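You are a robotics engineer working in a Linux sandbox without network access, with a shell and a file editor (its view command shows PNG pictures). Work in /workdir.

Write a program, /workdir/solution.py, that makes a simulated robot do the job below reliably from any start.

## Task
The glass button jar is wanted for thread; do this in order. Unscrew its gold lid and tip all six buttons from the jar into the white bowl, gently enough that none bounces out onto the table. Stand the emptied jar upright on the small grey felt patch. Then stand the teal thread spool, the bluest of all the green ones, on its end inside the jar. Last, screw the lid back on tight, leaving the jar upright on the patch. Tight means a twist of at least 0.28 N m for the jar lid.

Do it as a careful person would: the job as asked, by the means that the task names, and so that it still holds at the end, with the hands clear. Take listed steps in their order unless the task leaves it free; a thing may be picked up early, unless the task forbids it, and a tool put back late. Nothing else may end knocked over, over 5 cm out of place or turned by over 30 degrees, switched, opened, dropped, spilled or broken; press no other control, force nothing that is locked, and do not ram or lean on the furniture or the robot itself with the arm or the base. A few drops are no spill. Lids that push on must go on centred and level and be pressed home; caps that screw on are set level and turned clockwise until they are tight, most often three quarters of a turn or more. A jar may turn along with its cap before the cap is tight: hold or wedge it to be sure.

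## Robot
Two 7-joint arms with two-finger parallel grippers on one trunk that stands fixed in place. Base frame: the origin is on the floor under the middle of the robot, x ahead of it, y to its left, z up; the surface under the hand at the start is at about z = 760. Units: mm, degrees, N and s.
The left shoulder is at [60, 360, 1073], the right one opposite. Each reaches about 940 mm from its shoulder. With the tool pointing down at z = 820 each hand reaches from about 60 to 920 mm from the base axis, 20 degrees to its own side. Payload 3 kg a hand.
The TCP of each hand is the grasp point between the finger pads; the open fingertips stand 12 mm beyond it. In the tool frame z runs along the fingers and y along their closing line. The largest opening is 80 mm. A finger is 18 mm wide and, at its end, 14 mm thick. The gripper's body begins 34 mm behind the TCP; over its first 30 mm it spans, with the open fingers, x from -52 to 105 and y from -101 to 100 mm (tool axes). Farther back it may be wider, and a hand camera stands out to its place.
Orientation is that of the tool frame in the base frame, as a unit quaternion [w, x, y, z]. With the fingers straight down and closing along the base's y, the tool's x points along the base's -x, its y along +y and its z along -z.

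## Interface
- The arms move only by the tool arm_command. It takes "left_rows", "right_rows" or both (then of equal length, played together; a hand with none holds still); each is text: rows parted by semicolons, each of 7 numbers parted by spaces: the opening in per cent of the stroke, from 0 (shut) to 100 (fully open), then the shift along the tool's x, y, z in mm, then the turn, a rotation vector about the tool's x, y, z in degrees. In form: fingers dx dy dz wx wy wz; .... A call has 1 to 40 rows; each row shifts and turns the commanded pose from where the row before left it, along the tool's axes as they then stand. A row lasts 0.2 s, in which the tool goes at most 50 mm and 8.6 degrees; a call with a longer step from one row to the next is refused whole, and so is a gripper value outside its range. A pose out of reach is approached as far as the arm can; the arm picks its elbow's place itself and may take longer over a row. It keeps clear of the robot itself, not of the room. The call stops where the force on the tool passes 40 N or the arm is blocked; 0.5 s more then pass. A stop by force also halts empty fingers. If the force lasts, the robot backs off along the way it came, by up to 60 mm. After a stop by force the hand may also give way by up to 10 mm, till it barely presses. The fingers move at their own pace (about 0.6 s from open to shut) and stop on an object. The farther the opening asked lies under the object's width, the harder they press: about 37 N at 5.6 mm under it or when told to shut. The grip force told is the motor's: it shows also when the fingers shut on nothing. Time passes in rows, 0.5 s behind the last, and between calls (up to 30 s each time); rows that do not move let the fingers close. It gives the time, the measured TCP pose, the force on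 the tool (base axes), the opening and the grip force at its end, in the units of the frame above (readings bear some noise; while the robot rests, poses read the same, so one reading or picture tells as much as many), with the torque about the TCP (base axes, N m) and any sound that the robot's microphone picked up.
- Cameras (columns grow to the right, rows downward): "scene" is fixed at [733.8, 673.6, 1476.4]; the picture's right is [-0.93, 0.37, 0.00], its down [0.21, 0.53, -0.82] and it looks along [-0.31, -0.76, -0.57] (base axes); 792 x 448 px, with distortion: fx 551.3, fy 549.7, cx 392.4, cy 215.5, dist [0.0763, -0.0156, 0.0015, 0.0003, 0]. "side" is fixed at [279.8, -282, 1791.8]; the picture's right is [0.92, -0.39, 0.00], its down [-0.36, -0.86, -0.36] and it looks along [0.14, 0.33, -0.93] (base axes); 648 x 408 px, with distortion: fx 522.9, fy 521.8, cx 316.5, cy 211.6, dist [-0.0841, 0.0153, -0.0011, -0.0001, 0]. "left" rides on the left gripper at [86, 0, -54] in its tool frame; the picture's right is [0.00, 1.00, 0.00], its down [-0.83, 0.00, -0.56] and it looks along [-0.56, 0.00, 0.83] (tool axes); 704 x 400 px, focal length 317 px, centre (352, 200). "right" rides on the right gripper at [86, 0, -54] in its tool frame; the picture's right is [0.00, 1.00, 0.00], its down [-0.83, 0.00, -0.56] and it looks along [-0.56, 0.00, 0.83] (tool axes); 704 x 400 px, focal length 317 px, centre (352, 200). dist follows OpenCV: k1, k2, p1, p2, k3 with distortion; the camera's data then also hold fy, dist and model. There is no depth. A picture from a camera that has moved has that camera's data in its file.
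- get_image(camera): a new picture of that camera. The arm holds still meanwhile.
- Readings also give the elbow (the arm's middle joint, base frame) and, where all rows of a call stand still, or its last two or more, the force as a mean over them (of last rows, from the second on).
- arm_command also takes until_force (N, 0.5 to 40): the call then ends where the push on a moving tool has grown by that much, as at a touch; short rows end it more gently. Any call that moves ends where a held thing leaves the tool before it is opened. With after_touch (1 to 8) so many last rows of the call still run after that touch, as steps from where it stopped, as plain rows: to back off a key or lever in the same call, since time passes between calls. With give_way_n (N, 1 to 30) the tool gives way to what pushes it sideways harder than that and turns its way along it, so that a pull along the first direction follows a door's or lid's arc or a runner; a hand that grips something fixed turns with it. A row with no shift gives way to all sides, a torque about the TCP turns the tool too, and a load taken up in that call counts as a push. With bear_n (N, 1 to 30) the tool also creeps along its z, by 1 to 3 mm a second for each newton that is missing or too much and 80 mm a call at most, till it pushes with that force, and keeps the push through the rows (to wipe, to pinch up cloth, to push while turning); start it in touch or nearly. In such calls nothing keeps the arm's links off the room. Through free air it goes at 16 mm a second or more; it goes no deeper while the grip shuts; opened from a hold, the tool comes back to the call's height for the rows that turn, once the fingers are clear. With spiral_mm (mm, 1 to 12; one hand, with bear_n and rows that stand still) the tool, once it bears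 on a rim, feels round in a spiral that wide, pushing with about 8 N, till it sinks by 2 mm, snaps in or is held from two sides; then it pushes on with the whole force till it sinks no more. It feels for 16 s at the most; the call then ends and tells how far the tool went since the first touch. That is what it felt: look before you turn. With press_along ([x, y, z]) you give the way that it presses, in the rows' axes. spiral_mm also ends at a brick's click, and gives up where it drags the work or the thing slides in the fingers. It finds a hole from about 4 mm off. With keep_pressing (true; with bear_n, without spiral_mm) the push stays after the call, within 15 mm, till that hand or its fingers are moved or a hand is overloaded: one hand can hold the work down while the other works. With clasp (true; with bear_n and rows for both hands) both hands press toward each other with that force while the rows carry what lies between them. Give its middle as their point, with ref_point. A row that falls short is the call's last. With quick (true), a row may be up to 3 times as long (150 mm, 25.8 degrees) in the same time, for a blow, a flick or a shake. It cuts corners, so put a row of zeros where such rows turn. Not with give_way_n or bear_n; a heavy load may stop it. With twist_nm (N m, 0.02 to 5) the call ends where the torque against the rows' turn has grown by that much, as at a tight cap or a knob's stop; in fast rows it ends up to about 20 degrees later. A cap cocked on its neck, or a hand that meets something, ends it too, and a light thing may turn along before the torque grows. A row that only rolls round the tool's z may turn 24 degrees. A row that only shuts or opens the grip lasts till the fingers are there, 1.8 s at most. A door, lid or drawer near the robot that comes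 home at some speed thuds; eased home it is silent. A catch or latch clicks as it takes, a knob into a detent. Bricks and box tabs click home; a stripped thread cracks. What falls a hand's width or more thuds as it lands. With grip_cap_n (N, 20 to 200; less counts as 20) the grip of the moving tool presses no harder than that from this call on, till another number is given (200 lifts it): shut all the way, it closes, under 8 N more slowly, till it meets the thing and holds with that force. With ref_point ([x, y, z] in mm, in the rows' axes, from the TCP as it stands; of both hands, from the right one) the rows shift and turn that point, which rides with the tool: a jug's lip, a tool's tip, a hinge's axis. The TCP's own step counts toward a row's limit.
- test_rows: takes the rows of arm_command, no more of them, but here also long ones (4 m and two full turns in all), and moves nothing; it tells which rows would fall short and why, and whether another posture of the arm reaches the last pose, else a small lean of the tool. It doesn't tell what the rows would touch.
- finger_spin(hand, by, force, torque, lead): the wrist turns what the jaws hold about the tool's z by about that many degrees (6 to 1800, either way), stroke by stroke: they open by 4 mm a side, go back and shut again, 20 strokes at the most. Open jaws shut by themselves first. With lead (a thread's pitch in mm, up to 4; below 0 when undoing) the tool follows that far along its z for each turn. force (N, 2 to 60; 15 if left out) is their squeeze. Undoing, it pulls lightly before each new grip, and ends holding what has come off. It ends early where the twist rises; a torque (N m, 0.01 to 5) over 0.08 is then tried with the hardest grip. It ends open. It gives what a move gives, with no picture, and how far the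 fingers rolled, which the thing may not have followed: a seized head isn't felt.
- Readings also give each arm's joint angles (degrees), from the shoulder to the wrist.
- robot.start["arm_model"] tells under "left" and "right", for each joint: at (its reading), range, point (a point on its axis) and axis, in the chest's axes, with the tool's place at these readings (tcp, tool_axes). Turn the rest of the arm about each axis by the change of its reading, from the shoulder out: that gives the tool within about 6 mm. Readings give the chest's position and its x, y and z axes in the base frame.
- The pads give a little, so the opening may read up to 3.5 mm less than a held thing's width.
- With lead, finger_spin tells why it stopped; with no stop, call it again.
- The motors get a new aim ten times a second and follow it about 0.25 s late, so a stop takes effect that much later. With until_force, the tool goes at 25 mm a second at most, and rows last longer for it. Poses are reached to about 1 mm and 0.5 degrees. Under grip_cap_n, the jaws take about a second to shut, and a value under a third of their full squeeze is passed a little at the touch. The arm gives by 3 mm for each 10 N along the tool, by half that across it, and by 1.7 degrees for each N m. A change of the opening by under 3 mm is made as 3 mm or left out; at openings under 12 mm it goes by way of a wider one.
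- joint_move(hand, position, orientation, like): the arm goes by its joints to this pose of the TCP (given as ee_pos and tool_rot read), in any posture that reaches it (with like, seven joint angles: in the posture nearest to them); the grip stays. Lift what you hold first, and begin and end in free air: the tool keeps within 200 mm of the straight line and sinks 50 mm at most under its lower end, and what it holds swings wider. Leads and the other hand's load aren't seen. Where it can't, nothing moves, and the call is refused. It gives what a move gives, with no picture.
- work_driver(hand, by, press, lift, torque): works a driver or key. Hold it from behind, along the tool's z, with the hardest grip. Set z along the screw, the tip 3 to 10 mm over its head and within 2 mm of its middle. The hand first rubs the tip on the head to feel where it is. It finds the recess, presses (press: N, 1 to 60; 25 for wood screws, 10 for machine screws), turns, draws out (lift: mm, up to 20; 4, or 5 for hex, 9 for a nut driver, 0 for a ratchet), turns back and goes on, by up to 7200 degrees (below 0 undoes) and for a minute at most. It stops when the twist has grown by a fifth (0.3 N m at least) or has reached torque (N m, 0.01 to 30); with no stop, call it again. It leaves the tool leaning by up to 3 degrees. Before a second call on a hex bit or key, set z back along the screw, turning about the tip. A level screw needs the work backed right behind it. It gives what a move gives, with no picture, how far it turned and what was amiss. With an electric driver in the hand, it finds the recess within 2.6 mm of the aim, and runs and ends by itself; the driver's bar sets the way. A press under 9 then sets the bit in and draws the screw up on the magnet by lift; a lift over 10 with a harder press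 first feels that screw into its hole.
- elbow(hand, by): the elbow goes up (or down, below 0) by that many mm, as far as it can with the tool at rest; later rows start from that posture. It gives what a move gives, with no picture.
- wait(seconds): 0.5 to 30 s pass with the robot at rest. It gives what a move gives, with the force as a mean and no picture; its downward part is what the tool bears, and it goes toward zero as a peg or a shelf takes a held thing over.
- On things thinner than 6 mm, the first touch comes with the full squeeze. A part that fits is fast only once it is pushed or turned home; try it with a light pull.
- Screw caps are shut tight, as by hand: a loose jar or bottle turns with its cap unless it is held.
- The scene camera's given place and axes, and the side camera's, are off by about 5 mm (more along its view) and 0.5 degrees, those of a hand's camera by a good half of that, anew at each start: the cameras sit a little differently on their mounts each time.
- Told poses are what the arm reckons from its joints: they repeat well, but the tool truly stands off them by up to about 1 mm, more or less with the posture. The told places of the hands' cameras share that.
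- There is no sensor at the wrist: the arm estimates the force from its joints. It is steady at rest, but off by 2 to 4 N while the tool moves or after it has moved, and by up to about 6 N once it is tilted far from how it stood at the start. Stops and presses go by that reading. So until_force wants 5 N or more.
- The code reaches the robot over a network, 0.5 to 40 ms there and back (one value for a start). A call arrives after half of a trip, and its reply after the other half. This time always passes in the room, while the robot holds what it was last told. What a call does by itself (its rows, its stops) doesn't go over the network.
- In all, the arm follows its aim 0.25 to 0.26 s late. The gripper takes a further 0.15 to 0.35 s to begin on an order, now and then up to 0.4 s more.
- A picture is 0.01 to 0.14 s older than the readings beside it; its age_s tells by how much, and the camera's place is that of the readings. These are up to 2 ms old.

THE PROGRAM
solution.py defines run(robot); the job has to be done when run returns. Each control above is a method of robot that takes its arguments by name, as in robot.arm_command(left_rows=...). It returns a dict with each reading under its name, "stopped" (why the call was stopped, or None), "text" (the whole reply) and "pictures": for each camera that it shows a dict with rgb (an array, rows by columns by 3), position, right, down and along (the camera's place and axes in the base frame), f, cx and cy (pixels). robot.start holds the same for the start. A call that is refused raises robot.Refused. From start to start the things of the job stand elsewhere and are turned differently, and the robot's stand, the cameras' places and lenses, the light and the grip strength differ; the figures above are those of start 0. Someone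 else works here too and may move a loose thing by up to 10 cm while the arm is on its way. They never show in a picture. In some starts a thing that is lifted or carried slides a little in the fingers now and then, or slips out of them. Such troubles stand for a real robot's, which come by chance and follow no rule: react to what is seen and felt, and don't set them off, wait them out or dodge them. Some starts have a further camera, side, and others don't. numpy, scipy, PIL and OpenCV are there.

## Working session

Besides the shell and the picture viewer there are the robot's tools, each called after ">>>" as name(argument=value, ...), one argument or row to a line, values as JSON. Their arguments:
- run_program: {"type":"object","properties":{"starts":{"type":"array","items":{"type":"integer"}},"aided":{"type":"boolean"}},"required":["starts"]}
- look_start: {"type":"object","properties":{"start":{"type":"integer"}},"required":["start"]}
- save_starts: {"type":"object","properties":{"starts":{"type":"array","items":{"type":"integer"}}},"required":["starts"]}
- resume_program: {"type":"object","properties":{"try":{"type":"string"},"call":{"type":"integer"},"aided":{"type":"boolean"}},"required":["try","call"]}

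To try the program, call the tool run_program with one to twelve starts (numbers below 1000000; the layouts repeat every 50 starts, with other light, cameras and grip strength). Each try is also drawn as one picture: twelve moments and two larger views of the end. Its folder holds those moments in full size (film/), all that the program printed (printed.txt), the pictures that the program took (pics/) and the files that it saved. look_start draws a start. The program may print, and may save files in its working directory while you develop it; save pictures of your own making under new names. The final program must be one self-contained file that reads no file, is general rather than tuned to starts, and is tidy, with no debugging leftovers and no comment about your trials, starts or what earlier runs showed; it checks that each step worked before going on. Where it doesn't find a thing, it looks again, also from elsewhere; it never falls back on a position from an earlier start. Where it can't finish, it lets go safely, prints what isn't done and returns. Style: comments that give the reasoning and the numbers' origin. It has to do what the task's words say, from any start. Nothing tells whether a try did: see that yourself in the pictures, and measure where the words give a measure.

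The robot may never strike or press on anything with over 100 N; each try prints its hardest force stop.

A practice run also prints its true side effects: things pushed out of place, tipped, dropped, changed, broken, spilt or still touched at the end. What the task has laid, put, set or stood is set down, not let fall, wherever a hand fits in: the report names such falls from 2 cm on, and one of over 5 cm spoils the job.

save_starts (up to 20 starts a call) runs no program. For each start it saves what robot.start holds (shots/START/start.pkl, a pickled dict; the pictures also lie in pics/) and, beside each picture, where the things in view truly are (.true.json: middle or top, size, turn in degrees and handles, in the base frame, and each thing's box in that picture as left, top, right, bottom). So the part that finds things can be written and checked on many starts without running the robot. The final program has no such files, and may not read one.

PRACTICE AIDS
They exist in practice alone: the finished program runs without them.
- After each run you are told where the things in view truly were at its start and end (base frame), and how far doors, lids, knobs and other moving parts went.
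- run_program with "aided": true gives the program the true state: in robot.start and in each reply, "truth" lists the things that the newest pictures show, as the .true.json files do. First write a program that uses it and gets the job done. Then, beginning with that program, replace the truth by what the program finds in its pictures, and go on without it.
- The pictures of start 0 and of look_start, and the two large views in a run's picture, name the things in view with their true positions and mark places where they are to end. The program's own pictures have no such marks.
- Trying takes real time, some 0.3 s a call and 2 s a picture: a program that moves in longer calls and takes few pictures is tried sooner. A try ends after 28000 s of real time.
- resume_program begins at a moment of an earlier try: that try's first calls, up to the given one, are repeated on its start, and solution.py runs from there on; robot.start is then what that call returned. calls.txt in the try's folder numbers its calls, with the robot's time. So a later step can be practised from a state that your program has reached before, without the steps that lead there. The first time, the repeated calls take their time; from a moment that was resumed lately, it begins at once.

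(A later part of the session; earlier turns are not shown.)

```bash
cd /workdir; sed -n 1,470p src/f_job.py
```

```text
# ---------------------------------------------------------------- how things are held

def ball_ring(radius, z, size, count=6):
    return np.column_stack([circle(radius, z)[::60 // count], np.full(count, size)])


# Balls that cover what is carried, in its own frame.
JAR_BALLS = np.vstack([ball_ring(20, 15, 14), ball_ring(20, 38, 14), ball_ring(20, 60, 14), ball_ring(13, 86, 14)])
LID_BALLS = ball_ring(19, -7.5, 8)
SPOOL_BALLS = np.array([(0, 0, z, SPOOL_R) for z in (-12, 0, 12)], float)
PAD = np.array([0.0, 0.0, 2.0])   # middle of the pads, which run from -8 to 12 along the tool's z
PAD_CORNERS = np.array([(x, 0, z) for x in (-9, 9) for z in (-8, 12)], float)
# Angles, from the holder's line, between which the lid hand can swing without meeting the holder's
# camera. The shorter strokes are for places close to the left shoulder.
OPENING = ((-40, 40), (-50, 10), (-50, -10))
CLOSING = tuple(ends[::-1] for ends in OPENING)
PITCH = 4.0      # mm that the lid rises in a full turn
TIGHT = 0.28     # N m, from the task
Hold = namedtuple("Hold", "cost heading postures ends")


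def carried(T, balls):
    return np.column_stack([balls[:, :3] @ T[:3, :3].T + T[:3, 3], balls[:, 3]])


def pads_at(point, R):
    return pose(point - R @ PAD, R)


def side_hold(jar, heading, back=0.0):
    """The holder's pose: camera on top, fingers on the straight part of the jar.

    Pitched down by 8 degrees at this height, the box under the gripper clears the table by 8 mm;
    6 mm short of the axis, the gripper's body clears the glass.
    """
    return pose(jar + 53 * Z - (6 + back) * toward(heading), tool(heading + 180, -82))


def side_approach(jar, heading):
    return [moved(side_hold(jar, heading, 75), 60 * Z), side_hold(jar, heading, 75), side_hold(jar, heading)]


def top_hold(top, heading, lean=25):
    """A hold on the lid or the neck. Leaning by 25 degrees, the hand clears the holder's camera."""
    return pads_at(top - Z, tool(heading, lean))


def stroke(top, heading, start, end, rise=0.0):
    """The lid hand's poses from one angle to another, counted from the holder's line."""
    parts = np.linspace(0, 1, int(abs(end - start) / 5) + 2)
    return [top_hold(top + s * rise * Z, heading + 180 + start + s * (end - start)) for s in parts]


def lid_work(top, heading, start, end):
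    """The lid hand's way down beside the holder's camera and through one stroke."""
    poses = stroke(top, heading, start, end)
    return [moved(poses[0], 80 * Z + 25 * toward(heading)), moved(poses[0], 35 * Z), *poses[::3], poses[-1]]


def pouring(bowl, heading, roll, held):
    """Tool poses, 10 degrees apart, that tip the jar toward heading with its lip low over the bowl.

    held is the jar's pose in the tool frame, and roll is how far the fingers point off the heading.
    Buttons slide out at about 130 degrees, so the poses go on to 150.
    """
    held = held @ pose(np.zeros(3), turn(Z, heading_of(held[2, :3])))
    balls = np.vstack([JAR_BALLS, carried(np.linalg.inv(held), BALLS[LINK == 7, 1:])])
    jars, lifts = [], []
    for tilt in range(0, 151, 10):
        tip = turn(Z, heading) @ turn(Y, tilt)
        # The jar starts beside the bowl. Buttons leave the lip moving forward, so it ends 10 mm short.
        lip = bowl - np.interp(tilt, (0, 100), (100, 10)) * toward(heading)
        jars.append(pose(lip - tip @ (21, 0, JAR_H), tip @ turn(Z, roll)))
        x, y, z, size = carried(jars[-1], balls).T
        over = (np.hypot(x - bowl[0], y - bowl[1]) - BOWL_R + 3).clip(-50)
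        rim = BOWL_H + np.sqrt(((size + 10) ** 2 - over ** 2).clip(0))
        floor = np.where(abs(over) < size + 10, np.maximum(rim, size), size + np.where(over < 0, 25, 12))
        # Upright, it is carried just higher than the rim: from there its camera sees the whole bowl.
        lifts.append(max((TABLE + floor - z).max(), np.interp(tilt, (0, 100), (JAR_H + BOWL_H + 10, 42))))
    # Smoothed upward, so that the jar does not bob.
    lifts = ndimage.uniform_filter1d(ndimage.maximum_filter1d(lifts, 3), 3)
    return [moved(jar, lift * Z) @ np.linalg.inv(held) for jar, lift in zip(jars, lifts)]


def upright(held, R, origin):
    """Tool pose near the orientation R that has the held thing upright, its origin at origin."""
    R = swing(R @ held[:3, 2], Z) @ R
    return pose(origin - R @ held[:3, 3], R)


# ---------------------------------------------------------------- the job

class Job:
    def __init__(self, robot):
        self.world = World()
        readings = dict(robot.start)
        self.left, self.right = (Hand(robot, side, readings, self.world) for side in ("left", "right"))
        self.left.other, self.right.other = self.right, self.left
        self.jar = self.bowl = self.felt = self.lid = self.spool = None
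        self.capped = True
        self.hold = None   # how the right hand holds the jar, as long as that stands

    # ---- looking

    def rest(self, hand):
        if np.linalg.norm(hand.pose[:3, 3] - hand.rest_pose[:3, 3]) > 20:
            hand.reach([[hand.rest_pose]])

    def survey(self):
        """Look the table over with both cameras: where the job's things are, and what else is there."""
        pairs = []
        for x, lean in ((380, -19), (470, 0)):
            for hand, y in ((self.left, 260), (self.right, -260)):
                hand.fingers(80)
                hand.go(pose((x, y, 1160), tool(0, lean)), step=45)
                first = hand.shoot()
                hand.shift(45 * Y)
                pairs.append((first, hand.shoot()))
        views = [(shot, shot.hit(shot.centre, TABLE)) for shot, _ in pairs]
        lids = [find_lid(shot, TABLE + LID_TOP, middle, 480, CAPPED_SHAPE) for shot, middle in views]
        lid = next((T[:3, 3] for T in lids if T is not None), None)
        bowl, felt = (max((find(shot, middle, 480) for shot, middle in views[:2]), key=lambda f: f[1])[0]
                      for find in (find_bowl, find_felt))
        spool, blueness = max((bluest_green(shot, middle, 600) for shot, middle in views), key=lambda f: f[1])

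        # The near looks need the clutter, and the clutter map needs the job's things taken out.
        heights, bare = clutter_map(pairs)
        seen = [p for p in (lid, spool) + tuple(T[:3, 3] for T in (bowl, felt) if T is not None) if p is not None]
        self.world.set_clutter(heights * (grid_points()[..., 0] > min(p[0] for p in seen)))
        self.rest(self.right)
        self.jar = None if lid is None else at_height(lid, TABLE)
        self.see_jar()
        self.calibrate(self.left)
        self.bowl = None if bowl is None else bowl[:3, 3]
        self.felt = felt
        self.spool = pose(spool) if blueness > 0.58 else None
        self.see_felt()
        self.see_bowl()
        self.see_jar()

        points = grid_points()
        places = [(self.jar, JAR_R), (self.bowl, BOWL_R), (self.felt[:3, 3], 64)]
        # Only what lies beyond the nearest of the job's things is sure to be table and not floor.
        table = points[..., 0] > min(p[0] - 0.8 * radius for p, radius in places)
        own = np.any([apart(points, p) < radius + 22 for p, radius in places + [(p, 40) for p in seen if p is not spool]], 0)
        self.world.set_clutter(heights * (table & ~own))
        self.world.bare = ndimage.distance_transform_edt(np.pad(table & (bare | own), 1), CELL)[1:-1, 1:-1]
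        self.rest(self.left)
        self.calibrate(self.right)
        self.rest(self.right)

    def calibrate(self, hand):
        """Measure where the hand's camera truly sits, by looking at the lid from three sides."""
        for _ in range(3):
            top, sightings, headings = self.jar + LID_TOP * Z, [], list(range(0, 360, 20))
            for _ in range(3):
                try:
                    shot = hand.look(top, 145, (0, 20, -20), headings)
                except Trouble:
                    break
                shot.frame = shot.told
                T = find_lid(shot, top[2], top, 40, CAPPED_SHAPE, ANY_HEIGHT)
                if T is not None:
                    sightings.append((shot.told, T))
                used = heading_of(shot.told[:3, 0]) - 90
                headings = [h for h in headings if abs((h - used + 180) % 360 - 180) > 70]
            if len(sightings) > 1:
                correction, misfit = camera_correction(sightings)
                if misfit < 2:
                    hand.correction = correction
                    return
            self.see_jar(hand)   # the sightings disagree: the jar may have been moved meanwhile
        raise Trouble(f"the {hand.side} camera could not be checked")

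    def locate(self, name, find, guess, z, distance, hand=None):
        """Pose of a thing, from a near look at where it was; failing that, from wider looks."""
        hand = hand or self.left
        wide = ([] if guess is None else [guess]) + [(x, y) for x in (350, 580, 780) for y in (50, 330, -230)]
        for _ in range(len(wide) + 5):
            near = guess is not None
            if not near and not wide:
                break
            target = at_height(guess if near else wide.pop(0), z)
            try:
                shot = hand.look(target, distance if near else 340, (0, 15, -15, 30, -30))
            except Trouble:
                guess = None
                continue
            T = find(shot, target, 110 if near else 300)
            if near and T is not None and apart(T[:3, 3], target) < 25:
                self.shot = shot
                return T
            guess = None if T is None else T[:3, 3]
        raise Trouble(f"the {name} was not found")

    def on_felt(self, p, inset=0.0):
        """Whether p lies over the felt, at least inset mm from its edges."""
        if self.felt is None:
            return False
        local = self.felt[:3, :3].T @ (p - self.felt[:3, 3])
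        return (abs(local[:2]) < np.array(FELT_SIZE) / 2 - inset).all()

    def set_jar(self, p):
        self.jar = at_height(p, TABLE + FELT_H * self.on_felt(p))
        self.world.things["jar"] = (self.jar, JAR_R, LID_TOP + 3)

    def jar_in(self, shot, near, reach):
        """The standing jar in a picture, by its lid or else by the ring on its neck."""
        base = TABLE + FELT_H * self.on_felt(near)
        T = find_lid(shot, base + LID_TOP, near, reach, CAPPED_SHAPE, (5, 5, 3, 0.01, 0.01, 0.01))
        if T is not None and abs(T[2, 3] - base - LID_TOP) < 15:
            self.capped = True
            return moved(T, -LID_TOP * Z)
        T = find_ring(shot, base, near, reach, (5, 5, 1, 0.01, 0.01, 0.01))
        self.capped &= T is None
        return T

    def see_jar(self, hand=None):
        self.set_jar(self.locate("jar", self.jar_in, self.jar, TABLE + LID_TOP, 170, hand)[:3, 3])

    def see_bowl(self):
        self.set_bowl(self.locate("bowl", lambda *view: find_bowl(*view)[0], self.bowl, TABLE + BOWL_H, 300)[:3, 3])

    def set_bowl(self, p):
        self.bowl = p
        self.world.things["bowl"] = (p, BOWL_R, BOWL_H)

    def see_felt(self):
        def round_the_jar(shot, near, reach):
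            if "jar" in self.world.things and apart(self.jar, near) < 100:
                shot.shown[shot.cover(JAR_SHAPE + self.jar)] = 0
                return find_felt(shot, near, reach, least=0.35)[0]
            return find_felt(shot, near, reach)[0]

        self.felt = self.locate("felt", round_the_jar, None if self.felt is None else self.felt[:3, 3], TABLE, 290)

    def see_lid(self):
        def lying(shot, near, reach):
            T = find_lid(shot, TABLE + LID_H, near, reach, slack=(5, 5, 2, 0.01, 0.01, 0.01))
            return T if T is not None and abs(T[2, 3] - TABLE - LID_H) < 8 else None

        self.set_lid(self.locate("lid", lying, self.lid, TABLE + LID_H, 190)[:3, 3])

    def set_lid(self, p):
        self.lid = at_height(p, TABLE + LID_H + FELT_H * self.on_felt(p))
        self.world.things["lid"] = (self.lid - LID_H * Z, LID_R, LID_H)

    def see_spool(self):
        guess = None if self.spool is None else self.spool[:3, 3]
        self.set_spool(self.locate("teal spool", find_spool, guess, TABLE + SPOOL_R, 200))

    def set_spool(self, T):
        self.spool = T
        self.world.things["spool"] = (at_height(T[:3, 3], TABLE), 30, 2 * (T[2, 3] - TABLE))

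    def free_spots(self, near, radius, count=8):
        """Places on the bare table with so much room round them, the nearest first."""
        points = grid_points()
        room = self.world.bare.copy()
        for foot, size, _ in [*self.world.things.values(), (self.felt[:3, 3], 75, 0)]:
            room = np.minimum(room, apart(points, foot) - size)
        points = points[room > radius]
        spots = []
        while len(points) and len(spots) < count:
            spots.append(points[apart(points, near).argmin()])
            points = points[apart(points, spots[-1]) > 60]
        return spots

    # ---- carrying

    def take(self, hand, name, T, balls, width):
        """Shut the fingers on a thing at the pose T, and from now on plan with it in the hand."""
        hand.fingers(0)
        if not hand.holds(width):
            raise Trouble(f"the {name} is not in the fingers")
        hand.held = np.linalg.inv(hand.pose) @ T
        hand.held[1, 3] = 0   # the fingers have centred it between them
        hand.load, hand.width, hand.cargo = carried(hand.held, balls), width, name
        self.world.things.pop(name, None)

    def descend(self, hand, T, spare=1.0):
        """Feel down onto a hold. Something in the way ends that well short of it."""
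        if hand.feel(T, step=4) and np.linalg.norm(hand.pose[:3, 3] - T[:3, 3]) > spare:
            raise Trouble(f"the {hand.side} hand met something")
        if np.linalg.norm(hand.pose[:3, 3] - T[:3, 3]) < 4 and spare <= 1:
            hand.go(T)

    def set_down(self, hand, T):
        """Lower what the hand holds until it rests, at about the tool pose T, and let go."""
        hand.go(moved(T, 15 * Z), step=15)
        if not hand.feel(moved(T, -15 * Z), step=1.5, force=5):
            raise Trouble(f"the {hand.cargo} found nothing to stand on")
        where = hand.pose @ hand.held
        {"jar": self.set_jar, "lid": self.set_lid}.get(hand.cargo, lambda p: self.set_spool(where))(where[:3, 3])
        hand.fingers(min(80, hand.width + 25))

    def level_paths(self, hand, goals):
        """Ways to each goal that keep the load upright: up, over and round, down. Low ones first."""
        here, paths = hand.pose, []
        for goal in goals:
            spin = (heading_of(goal[:3, 1]) - heading_of(here[:3, 1]) + 180) % 360 - 180
            for lift in (0, 45, 95):
                z = max(here[2, 3], goal[2, 3]) + lift
                start, end = (pose(at_height(T[:3, 3], z), T[:3, :3]) for T in (here, goal))
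                for angle in (spin, spin - 360 * np.sign(spin)) if abs(spin) > 120 else (spin,):
                    middle = pose((start[:3, 3] + end[:3, 3]) / 2, turn(Z, angle / 2) @ here[:3, :3])
                    paths.append((goal, lift, [start, middle, end, goal]))
        return paths

    def carry_jar(self, hand, places):
        """Carry the jar upright and low to the handiest of these places, and stand it there."""
        R = hand.pose[:3, :3]
        stands = [upright(hand.held, turn(Z, a) @ R, p) for p in places for a in range(-180, 180, 15)]
        paths = self.level_paths(hand, [moved(T, 22 * Z) for T in stands])
        ranked = hand.rank([path + [moved(goal, -15 * Z)] for goal, _, path in paths], from_here=True)
        for _, i, _ in sorted(ranked, key=lambda r: r[0] + paths[r[1]][1] / 60)[:12]:
            goal, _, path = paths[i]
            if hand.can_follow(path + [moved(goal, -22 * Z)]):
                place = (goal @ hand.held)[:3, 3] - 22 * Z
                hand.go(*path, step=18, twist=5)
                if hand is self.right:
                    self.see_jar_in_hand()
                self.set_down(hand, upright(hand.held, goal[:3, :3], place))
                return True
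        return False

    # ---- the jar

    def holds(self, jar, strokes):
        """Ways to hold the jar from the side, best first, that leave room for one of the strokes."""
        right, left = self.right, self.left
        headings, holds = range(-180, 180, 10), []
        parked = left.rank([[left.rest_pose]], skip=("jar",))
        for cost, i, way in right.rank([side_approach(jar, h) for h in headings], skip=("jar",),
                                       other_q=parked[0][2][0] if parked else None)[:14]:
            work = left.rank([lid_work(jar + LID_TOP * Z, headings[i], *ends) for ends in strokes],
                             bias=(0, 2.5, 4.5), skip=("jar",), other_q=way[-1], paired=True)
            holds += [Hold(cost + more, headings[i], way, strokes[k]) for more, k, _ in work[:1]]
            if not strokes:
                holds.append(Hold(cost, headings[i], way, None))
        return sorted(holds, key=lambda hold: hold.cost)

    def plan_hold(self, strokes):
        """Look at the jar and give the ways to hold it. If there are none, it is moved first."""
        self.rest(self.right)
        self.see_jar()
        if not self.holds(self.jar, strokes):
            self.shift_jar(self.workplaces(self.jar, strokes))
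            self.see_jar()
        return self.holds(self.jar, strokes)

    def hold_jar(self, holds):
        """Take the standing jar from the side with the right hand."""
        right = self.right
        right.fingers(80)
        for hold in holds[:4]:
            path = side_approach(self.jar, hold.heading)
            if right.try_travel(hold.postures[0], path[0]) and right.can_follow(path[1:]):
                break
        else:
            raise Trouble("the jar cannot be held")
        # The open fingers have 8 mm to spare on each side, so look once more at each stage.
        for back in (75, 40, 0):
            T = self.jar_in(right.shoot(), self.jar, 60)
            if T is None or apart(T[:3, 3], self.jar) > 30:
                raise Trouble("the jar is no longer where it was")
            self.set_jar(T[:3, 3])
            if back:
                right.go(side_hold(self.jar, hold.heading, back), step=15)
        self.hold = hold
        self.descend(right, side_hold(self.jar, hold.heading))
        self.take(right, "jar", pose(self.jar), JAR_BALLS, 2 * JAR_R)
        self.jar = at_height((right.pose @ right.held)[:3, 3], self.jar[2])

    def release_jar(self):
        """Open the holder and draw it back the way it came."""
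        right = self.right
        right.fingers(80)
        back = unit(at_height(-right.pose[:3, 2], 0))
        right.go(moved(right.pose, 75 * back + 3 * Z), moved(right.pose, 75 * back + 60 * Z), step=15)
        self.hold = None

    def see_jar_in_hand(self):
        """A carried jar may have slid or swung in the fingers; the ring on its neck shows that."""
        right = self.right
        shot = right.shoot()
        T, share = fit_outline([(shot, goldness(shot))], RING_SHAPE - RING_H * Z,
                               right.pose @ right.held @ pose(RING_H * Z), ANY_WAY, 10, ridge=True)
        if not right.holds(2 * JAR_R):
            raise Trouble("the jar slipped")
        if share > 0.5:
            right.held = np.linalg.inv(right.pose) @ T @ pose(-RING_H * Z)
            right.load = carried(right.held, JAR_BALLS)
        return shot

    def workplaces(self, near, strokes=()):
        """Free places, near the given one, where both hands can work on the jar."""
        jar = self.world.things.pop("jar", None)
        toward_holder = unit(at_height(self.right.arm.shoulder - near, 0))
        middle = near + max(0, apart(near, self.right.arm.shoulder) - 760) * toward_holder
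        spots = [p for p in self.free_spots(middle, JAR_R + 40, 10) if self.holds(p, strokes)][:4]
        if jar:
            self.world.things["jar"] = jar
        return spots

    def shift_jar(self, places):
        """Move the jar with the left hand, by its lid or neck, where the right cannot do it."""
        left = self.left
        top = self.jar + (LID_TOP if self.capped else JAR_H + 0.5) * Z
        holds = [top_hold(top, h, lean) for h in range(-180, 180, 30) for lean in (25, 10)]
        left.fingers(80)
        T = holds[left.reach([[moved(T, 80 * Z), T] for T in holds], skip=("jar",))]
        was, seen = self.jar, self.jar_in(left.shoot(), self.jar, 60)
        if seen is None or apart(seen[:3, 3], was) > 15:
            raise Trouble("the jar is no longer where it was")
        self.set_jar(seen[:3, 3])
        T = moved(T, self.jar - was)
        left.go(moved(T, 30 * Z))
        self.descend(left, T)
        self.take(left, "jar", pose(self.jar), JAR_BALLS, 2 * LID_R if self.capped else 48)
        left.shift(22 * Z, step=8)
        if not self.carry_jar(left, places):
            raise Trouble("the jar cannot be carried there")
        left.shift(70 * Z)

    # ---- step 1: the lid comes off

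    def lid_hand_over(self, hold):
        """Bring the left hand over the jar, at the angle where its strokes begin."""
        path = lid_work(self.jar + LID_TOP * Z, hold.heading, *hold.ends)
        self.left.reach([path], skip=("jar",), other_q=hold.postures[-1], paired=True)

    def grip_lid(self, top):
        """Shut the left fingers on the lid of the held jar, and give its top's place as they feel it.

        Off centre, the two arms bend toward each other by just as much as they miss.
        """
        hands = (self.left, self.right)
        before = [hand.read("ee_pos") for hand in hands]
        self.take(self.left, "lid", pose(top), LID_BALLS, 2 * LID_R)
        own, other = (hand.read("ee_pos") - p for hand, p in zip(hands, before))
        closing = unit(at_height(self.left.pose[:3, 1], 0))
        return top + closing * np.clip((own - other) @ closing, -4, 4)

    def open_jar(self):
        left, right = self.left, self.right
        holds = self.plan_hold(OPENING)
        if not self.capped:   # the lid came off in an earlier attempt
            return self.see_lid()
        self.rest(left)
        self.hold_jar(holds)
        heading, (start, end), holding = self.hold.heading, self.hold.ends, right.aim
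        left.fingers(80)
        self.lid_hand_over(self.hold)
        seen = self.jar_in(left.shoot(), self.jar, 20)
        if seen is None or not self.capped:
            raise Trouble("the lid was lost from sight")
        top = (at_height(seen[:3, 3], self.jar[2]) + self.jar) / 2 + LID_TOP * Z   # both cameras count alike
        first = stroke(top, heading, start, end)[0]
        left.go(moved(first, 30 * Z))
        self.descend(left, first, 3)
        rise = PITCH * (end - start) / 360
        for turned in range(end - start, 900, end - start):
            top = self.grip_lid(top)
            poses = stroke(top, heading, start, end, rise)
            if left.follow(poses[1:], twist=5):
                raise Trouble("the lid would not turn")
            # The thread is a little over three quarters of a turn long: from there on, try a light pull.
            top = top + rise * (turned < 360) * Z
            if turned > 340:
```

```bash
cd /workdir; sed -n 470,900p src/f_job.py
```

```text
            if turned > 340:
                if not left.feel(moved(poses[-1], 14 * Z), step=1.5, force=7):
                    break
                left.follow(poses[-1:], step=2)
                right.follow([holding])   # the stop has left it where the pull took it
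            left.fingers(70)
            left.go(*stroke(top, heading, end, start), twist=8)
        else:
            raise Trouble("the lid does not come off")
        self.capped = False
        left.go(moved(left.pose, 20 * Z), moved(left.pose, 30 * Z + 45 * toward(heading)), step=15)
        self.put_aside(left, self.lid_spots())

    def lid_spots(self):
        """Free places for the lid; last come those in the way of the hand that brings the jar to the felt."""
        felt = self.felt[:3, 3]
        spots = self.free_spots((felt + self.left.pose[:3, 3]) / 2, 72, 20)
        for hold in self.holds(felt, CLOSING)[:1]:
            corridor = np.linspace(felt, felt - 260 * toward(hold.heading), 10)
            spots.sort(key=lambda p: apart(corridor, p).min() < 150)
        return spots

    def put_aside(self, hand, spots):
        """Lay the lid or the spool on one of these spots, the first ones by preference."""
        R, held = hand.pose[:3, :3], hand.held
        if hand.cargo == "lid":
            level, height = swing(R @ held[:3, 2], Z) @ R, LID_H
        else:   # the spool lies stable on its side, so it is put down that way
            R = tool(0, -30)
            level, height = swing(R @ held[:3, 2], unit(at_height(R @ held[:3, 2], 0))) @ R, SPOOL_R + 0.5
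        goals = [spun(pose(p + height * Z - level @ held[:3, 3], level), p, a)
                 for p in spots for a in range(0, 360, 30)]
        paths = [[moved(T, 45 * Z), moved(T, 6 * Z)] for T in goals]
        self.set_down(hand, goals[hand.reach(paths, bias=np.arange(len(paths)) // 12 * 0.3)])
        hand.shift(80 * Z)

    # ---- step 2: the buttons go into the bowl

    def pour(self):
        right = self.right
        if right.cargo != "jar":
            self.see_bowl()
            holds = self.plan_hold(())
            self.rest(self.left)
            self.hold_jar(holds)
        self.rest(self.left)
        self.hold = None
        right.shift(22 * Z, step=8)
        self.see_jar_in_hand()
        doubt = True
        for _ in range(4):
            way, carry = self.plan_pour()
            right.go(*carry, step=18, twist=5)
            if self.tip(way, doubt):
                return
            was = self.bowl
            self.see_bowl()
            self.rest(self.left)
            doubt = apart(self.bowl, was) > 10   # if it is where it was, the holder just can't see it
        raise Trouble("the bowl does not stay in its place")

    def tip(self, way, doubt):
        """Tip the jar out and right it again. Tells whether that was done.

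        Up to 100 degrees the buttons stay in, and the holder's camera checks the bowl past the jar.
        """
        right = self.right
        for stage in (0, 6, 10):
            shot = self.see_jar_in_hand()
            right.hide_load(shot)
            bowl, _ = find_bowl(shot, self.bowl, 15, least=0.3)
            if bowl is not None:
                self.set_bowl(bowl[:3, 3])
            poses = pouring(self.bowl, *way, right.held)
            if bowl is None and doubt:
                right.go(*poses[stage::-1], step=20, twist=7)
                return False
            right.go(*poses[stage + 1:{0: 7, 6: 11, 10: 12}[stage]], step=15, twist=5)
        right.go(*poses[12:], step=5, twist=1.5)
        right.go(poses[-2], poses[-1], poses[-2], poses[-1], twist=5)   # a little rocking frees a jam in the neck
        right.go(*poses[::-1], step=20, twist=7)
        self.see_jar_in_hand()
        return True

    def plan_pour(self):
        """The handiest direction and roll for tipping, and the way to where the tipping begins."""
        right = self.right
        ways = [(h, roll) for h in range(-180, 180, 20) for roll in (-75, -50, -25, 0, 25, 50, 75)]
        tips = [pouring(self.bowl, *way, right.held) for way in ways]
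        paths = [(way, lift, path + tip[1:]) for way, tip in zip(ways, tips)
                 for _, lift, path in self.level_paths(right, tip[:1])]
        ranked = right.rank([path for _, _, path in paths], from_here=True, skip=("bowl",))
        for _, i, postures in sorted(ranked, key=lambda r: r[0] + paths[r[1]][1] / 60):
            way, _, path = paths[i]
            # The jar must clear the bowl on its way there; only while it is tipped may it dip in.
            carry = len(densify([right.pose, *path[:4]], 45, 12))
            clear = right.strain(postures[None, 1:carry]) + right.strain(postures[None, carry:], load=NO_LOAD)
            if np.isfinite(clear[0]) and right.can_follow(path):
                return way, path[:4]
        raise Trouble("no way to pour from this hold")

    # ---- step 3: the jar stands on the felt

    def felt_places(self):
        """The felt's middle, or a place along it if only that lets both hands work there later."""
        middle, along = self.felt[:3, 3], self.felt[:3, 0]
        # The jar's base has 19 mm to spare along the felt.
        return next(([p] for p in (middle, middle + 14 * along, middle - 14 * along) if self.holds(p, CLOSING)), [middle])

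    def check_empty(self):
        """Look straight down into the jar on the felt, and tip it again if a button stayed in."""
        for _ in range(3):
            self.jar_to_felt()
            if self.capped or not buttons_in(self.left.look(self.jar + LID_TOP * Z, 150, (0,)), self.jar):
                return
            self.pour()
        raise Trouble("something stays in the jar")

    def jar_to_felt(self):
        right = self.right
        for _ in range(3):
            self.see_felt()
            if right.cargo != "jar":
                self.see_jar()
                if self.on_felt(self.jar, 26):
                    return
                self.shift_jar(self.felt_places())
                continue
            self.rest(self.left)
            if not (self.carry_jar(right, self.felt_places())
                    or self.carry_jar(right, self.workplaces(self.felt[:3, 3]))
                    or self.carry_jar(right, self.free_spots(right.pose[:3, 3], JAR_R + 20))):
                raise Trouble("nowhere to stand the jar")
            self.release_jar()
            self.rest(right)
        raise Trouble("the jar is not on the felt")

    # ---- step 4: the spool stands in the jar

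    def spool_grips(self):
        """Holds on the spool as it lies or stands: (tool pose, spool pose, fit for the jar).

        A hold fit for the jar is on the end that will be the top. The spool's z points to that end.
        """
        centre, axis = self.spool[:3, 3], self.spool[:3, 2]
        if abs(axis[2]) > 0.5:
            return [(pads_at(centre + (SPOOL_L / 2 - 3) * Z, tool(h, 40)), pose(centre), True)
                    for h in range(0, 360, 30)]
        taken, grips = obstacles_round(self.shot, self.spool) - centre, []
        for top in (axis, -axis):
            lengthwise, across = taken @ top, taken @ np.cross(Z, top)
            for at, lean in ((SPOOL_L / 2 - 1, 30), (SPOOL_L / 2 - 1, 36), (0, 0), (0, 15), (0, 30), (8, 36), (8, 42)):
                # A slanting finger covers this much; it is 14 mm thick and stands off by 3.5.
                if ((lengthwise > at - 15) & (lengthwise < at + 11 + lean / 3) & (abs(across) < 37.5)).sum() < 6:
                    # The steeper the lean, the higher the hold, or the box on the hand meets other spools.
                    pads = centre + at * top + (4 + max(0, lean - 30) / 2) * Z
                    grips.append((pads_at(pads, tool(heading_of(top), -lean)), pose(centre, swing(Z, top)), at > 20))
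        return grips

    def roll_spool(self):
        """Roll the spool away from its neighbours under the shut fingertips, to make room."""
        left, centre, axis = self.left, self.spool[:3, 3], self.spool[:3, 2]
        taken, across = obstacles_round(self.shot, self.spool) - centre, np.cross(Z, axis)
        beside = taken[abs(taken @ axis) < SPOOL_L / 2] @ across
        gaps = [np.sort(np.append(side * beside[side * beside > 0], [90] * 4))[3] for side in (1, -1)]
        out = across if gaps[0] > gaps[1] else -across
        # The spool goes half as far as the fingertips, and 24 mm is all that their width allows.
        distance = min(24, 42 - min(gaps), abs(gaps[0] - gaps[1]) / 2)
        if distance < 3:
            raise Trouble("there is no room round the spool")
        paths = []
        for R in [tool(heading_of(top), lean) for top in (axis, -axis) for lean in (10, -10, -20, -30, -36, -42)]:
            tip = min(PAD_CORNERS @ R.T, key=lambda corner: corner[2])
            T = pose(centre + SPOOL_R * Z - distance / 2 * out - tip, R)
            paths.append([moved(T, -60 * R[:, 2]), moved(T, 5 * Z), T, moved(T, 2 * distance * out)])
        left.fingers(0)
        path = paths[left.reach(paths, skip=("spool",))]
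        shift = self.spool_shift()
        left.go(moved(path[1], shift), step=15)
        if not left.feel(moved(path[2], shift - 6 * Z), step=1, force=5):
            raise Trouble("the fingertips missed the spool")
        # 1.8 mm into the arm's give are about 6 N: enough for the pads to drive it.
        press = moved(left.pose, -1.8 * Z)
        left.follow([press, moved(press, 2 * distance * out), moved(press, 2 * distance * out + 5 * Z)], step=4)
        left.shift(20 * Z - 45 * left.pose[:3, 2])
        self.set_spool(moved(self.spool, distance * out))

    def spool_shift(self):
        """A last look from the hand's present pose: how far the spool is from where it was taken to be."""
        shot = self.left.shoot()
        T, share = fit_outline([(shot, tealness(shot))], SPOOL_SHAPE, self.spool, ON_TABLE, 8)
        if share < 0.4 or apart(T[:3, 3], self.spool[:3, 3]) > 8:
            raise Trouble("the spool is no longer where it was")
        shift = T[:3, 3] - self.spool[:3, 3]
        self.set_spool(T)
        return shift

    def pick_spool(self):
        """Pick the spool up, and tell whether the hold is fit for the jar."""
        left = self.left
        for _ in range(4):
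            self.see_spool()
            grips = self.spool_grips()
            paths = [[moved(T, -55 * T[:3, 2]), T] for T, _, _ in grips]
            if left.rank(paths, skip=("spool",)):
                break
            self.roll_spool()
        left.fingers(42)
        T, spool, fit = grips[left.reach(paths, skip=("spool",), bias=[8 * (not g[2]) for g in grips])]
        shift = self.spool_shift()
        left.go(moved(T, shift - 35 * T[:3, 2]))
        self.descend(left, moved(T, shift), 6)
        self.take(left, "spool", moved(spool, shift), SPOOL_BALLS, 2 * SPOOL_R)
        left.go(moved(left.pose, 12 * Z), moved(left.pose, 25 * Z - 45 * left.pose[:3, 2]), step=12)
        self.see_spool_in_hand()
        return fit

    def see_spool_in_hand(self):
        left = self.left
        shot = left.shoot()
        T, share = fit_outline([(shot, tealness(shot))], SPOOL_SHAPE, left.pose @ left.held, (4, 4, 4, 6, 6, 6), 8)
        if share < 0.4 or not left.holds(2 * SPOOL_R):
            raise Trouble("the spool slipped")
        left.held = np.linalg.inv(left.pose) @ T
        left.load = carried(left.held, SPOOL_BALLS)
        return shot

    def over_mouth(self, R, clearance):
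        """Tool pose with the held spool upright over the jar, its lower end so far above the rim."""
        return upright(self.left.held, R, self.jar + (JAR_H + clearance + STUB + SPOOL_L / 2) * Z)

    def into_mouth(self, R):
        """The same, lowered until the pads are just above the rim: they don't fit through it."""
        T = self.over_mouth(R, 0)
        lowest = (PAD_CORNERS @ T[:3, :3].T + T[:3, 3])[:, 2].min()
        return moved(T, (self.jar[2] + JAR_H + 1.5 - lowest) * Z)

    def spool_to_jar(self):
        left = self.left
        self.rest(self.right)
        self.see_jar()
        if self.spool_in_jar() is None:
            for _ in range(4):
                if self.pick_spool():
                    break
                self.put_aside(left, self.free_spots((self.jar + self.spool[:3, 3]) / 2, 72))
            else:
                raise Trouble("no hold on the spool's end")
            turns = [tool(h, 60) for h in range(0, 360, 20)]
            R = turns[left.reach([[self.over_mouth(R, 35), self.into_mouth(R)] for R in turns], skip=("jar",))]
            # The camera is under the hand now. 15 mm over the rim it still clears the jar, wherever
            # that may be, and sees the spool and the ring in one picture.
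            left.go(self.over_mouth(R, 15), step=10)
            for _ in range(4):
                seen = find_ring(self.see_spool_in_hand(), self.jar[2], self.jar, 30, (5, 5, 2, 0.01, 0.01, 0.01))
                if seen is None:
                    raise Trouble("the jar is no longer where it was")
                self.set_jar(seen[:3, 3])
                T = self.over_mouth(R, 8)
                if np.linalg.norm(T[:3, 3] - left.pose[:3, 3]) < 1.2:
                    break
                left.go(T, step=10)
            self.descend(left, self.into_mouth(R), 4)
            left.fingers(55)
            left.go(moved(left.pose, 25 * Z), moved(left.pose, 60 * Z - 50 * left.pose[:3, 2]))
            self.spool = pose(self.jar)
            self.see_jar()
        tilt = self.spool_in_jar()
        if tilt is None:
            raise Trouble("the spool is not in the jar")
        if tilt > 6:
            raise Trouble("the spool leans in the jar")

    def spool_in_jar(self):
        """Tilt of the spool inside the jar, from two slanting looks; None if it isn't there."""
        centre = self.jar + (JAR_FLOOR + STUB + SPOOL_L / 2) * Z
        if bluest_green(self.shot, self.shot.hit(self.shot.project(centre), TABLE + 25), 15)[1] < 0.5:
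            return None
        views, headings = [], range(0, 360, 20)
        for _ in range(2):
            shot = self.left.look(centre, 210, (35, -35), headings)
            views.append((shot, tealness(shot)))
            used = heading_of(shot.frame[:3, 0]) - 90
            headings = [h for h in headings if abs((h - used + 90) % 180 - 90) > 50]
        T, share = fit_outline(views, SPOOL_SHAPE, pose(centre), (6, 6, 1, 10, 10, 10), 8)
        return angle_between(T[:3, 2], Z) if share > 0.3 else None

    # ---- step 5: the lid goes back on

    def pick_lid(self):
        left = self.left
        self.see_lid()
        left.fingers(80)
        holds = [top_hold(self.lid, h) for h in range(0, 360, 30)]
        T = holds[left.reach([[moved(T, 80 * Z), moved(T, 3 * Z)] for T in holds], skip=("lid",))]
        was, seen = self.lid, find_lid(left.shoot(), self.lid[2], self.lid, 40, slack=(5, 5, 1, 0.01, 0.01, 0.01))
        if seen is None or apart(seen[:3, 3], was) > 15:
            raise Trouble("the lid is no longer where it was")
        self.set_lid(seen[:3, 3])
        left.go(moved(T, self.lid - was + 25 * Z))
        self.descend(left, moved(T, self.lid - was), 3)
        self.take(left, "lid", pose(self.lid), LID_BALLS, 2 * LID_R)
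        left.shift(60 * Z, step=12)

    def seat_lid(self):
        """Set the held lid level on the neck, by the holder's camera, and give its top's place."""
        left, right = self.left, self.right
        self.see_jar_in_hand()
        neck = (right.pose @ right.held)[:3] @ (0, 0, RING_H, 1)
        top = at_height(neck, self.jar[2] + LID_TOP + 3)   # the lid rests 3 mm above where it is tight
        R = left.pose[:3, :3]
        # 20 mm higher its skirt, 12 mm deep, clears the rim even if the lid has swung in the fingers.
        left.go(upright(left.held, R, top + 40 * Z))
        left.go(upright(left.held, R, top + 20 * Z), step=8)
        for _ in range(4):
            shot = right.shoot()
            shot.hide_gripper(left.pose, left.read("opening"), 2)
            T, share = fit_outline([(shot, goldness(shot))], LID_SHAPE, left.pose @ left.held, (3, 3, 3, 5, 5, 5), 6)
            if share < 0.4 or not left.holds(2 * LID_R):
                raise Trouble("the lid slipped")
            left.held = np.linalg.inv(left.pose) @ T
            if apart(T[:3, 3], top) < 0.7 and angle_between(T[:3, 2], Z) < 1.5:
                break
            left.go(upright(left.held, R, top + 16 * Z), step=8)
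        touched = left.feel(upright(left.held, R, top - 5 * Z), step=1, force=5)
        rest = (left.pose @ left.held)[:3, 3]
        if not touched or rest[2] > top[2] + 3:
            left.shift(25 * Z, step=5)
            raise Trouble("the lid does not sit on the neck")
        return rest

    def close_jar(self):
        left, right = self.left, self.right
        holds = self.plan_hold(CLOSING)
        if not self.capped:   # otherwise it is on from an earlier attempt
            self.pick_lid()
        for hold in holds[:1]:
            self.lid_hand_over(hold)
        self.hold_jar(holds)
        self.lid_hand_over(self.hold)
        if self.capped:
            top = self.jar + (LID_TOP + 1.5) * Z
            left.fingers(80)
            left.go(moved(stroke(top, self.hold.heading, *self.hold.ends)[0], 30 * Z))
        else:
            top = self.seat_lid()
            left.fingers(70)
            self.capped = True
        torque = self.screw_down(top)
        left.fingers(80)
        left.go(moved(left.pose, 35 * Z), moved(left.pose, 80 * Z + 25 * toward(self.hold.heading)))
        shot = right.shoot()
        T, share = fit_outline([(shot, goldness(shot))], CAPPED_SHAPE, pose(self.jar + LID_TOP * Z), (2, 2, 2, 3, 3, 3), 4)
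        print("torque", torque, T[:3, 3] - self.jar, angle_between(T[:3, 2], Z), share)
        self.release_jar()

    def screw_down(self, top):
        """Turn the lid clockwise until it is tight, and give the twist that the holder felt.

        The resting holder reads the twist to about 0.05 N m, the moving hand only to 0.2.
        """
        left, right = self.left, self.right
        heading, (start, end) = self.hold.heading, self.hold.ends
        lowest, best = self.jar[2] + LID_TOP, 0.0
        for _ in range(720 // (start - end)):
            left.go(top_hold(top, heading + 180 + start), twist=8, step=8)
            top = self.grip_lid(top)
            sink = max(PITCH * (end - start) / 360, lowest - top[2])
            poses = stroke(top, heading, start, end, sink)
            slack = right.read("moment")[2]
            left.follow(poses[1:], twist=5, twist_nm=0.3)
            angle = (heading_of(left.aim[:3, 1]) - 90 - heading) % 360 - 180
            # From the first resistance on, go by small steps and read the twist after each.
            while True:
                best = max(best, slack - right.read("moment")[2])
                if best > 2 * TIGHT or angle < end + 1:
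                    break
                angle -= 2 if best > 0.2 else 8
                left.follow([top_hold(top + sink * Z, heading + 180 + angle)])
            if best > 2 * TIGHT:
                break
            top = top + sink * Z
            left.fingers(70)
            left.go(*stroke(top, heading, angle, start), twist=8)
        return best

    # ---- when something goes wrong

    def let_go(self):
        """Put down whatever is still held and bring both hands clear."""
        left, right = self.left, self.right
        for hand in (left, right):
            if hand.cargo and not hand.holds(hand.width):
                hand.fingers(80)
        if left.cargo == "jar":
            self.set_down(left, upright(left.held, left.pose[:3, :3], at_height((left.pose @ left.held)[:3, 3], TABLE + FELT_H)))
        elif left.cargo == "spool" or (left.cargo == "lid" and not self.capped):
            left.shift(40 * Z, step=10)
            self.put_aside(left, self.free_spots(left.pose[:3, 3], 72))
        if left.pose[2, 3] < TABLE + 170:
            left.fingers(80 if left.cargo else left.read("opening"))
            left.shift(70 * Z)
        if right.cargo and self.hold is None:
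            self.carry_jar(right, self.free_spots(right.pose[:3, 3], JAR_R + 20))
        if right.pose[2, 3] < TABLE + 100:
            self.release_jar()
        self.rest(left)
        self.rest(right)


def run(robot):
    job = Job(robot)
    steps = [("finding the things", job.survey), ("unscrewing the lid", job.open_jar),
             ("tipping the buttons into the bowl", job.pour), ("standing the emptied jar on the felt", job.check_empty),
             ("standing the spool in the jar", job.spool_to_jar), ("screwing the lid on", job.close_jar),
             ("leaving the jar on the felt", job.jar_to_felt)]
    for number, (name, step) in enumerate(steps):
        for _ in range(4):
            try:
                step()
                break
            except (Trouble, robot.Refused) as trouble:
                print(f"While {name}: {trouble}")
                job.let_go()
        else:
            print("Not done:", ", ".join(name for name, _ in steps[number:]))
            return
    job.let_go()
    print("Done.")
```

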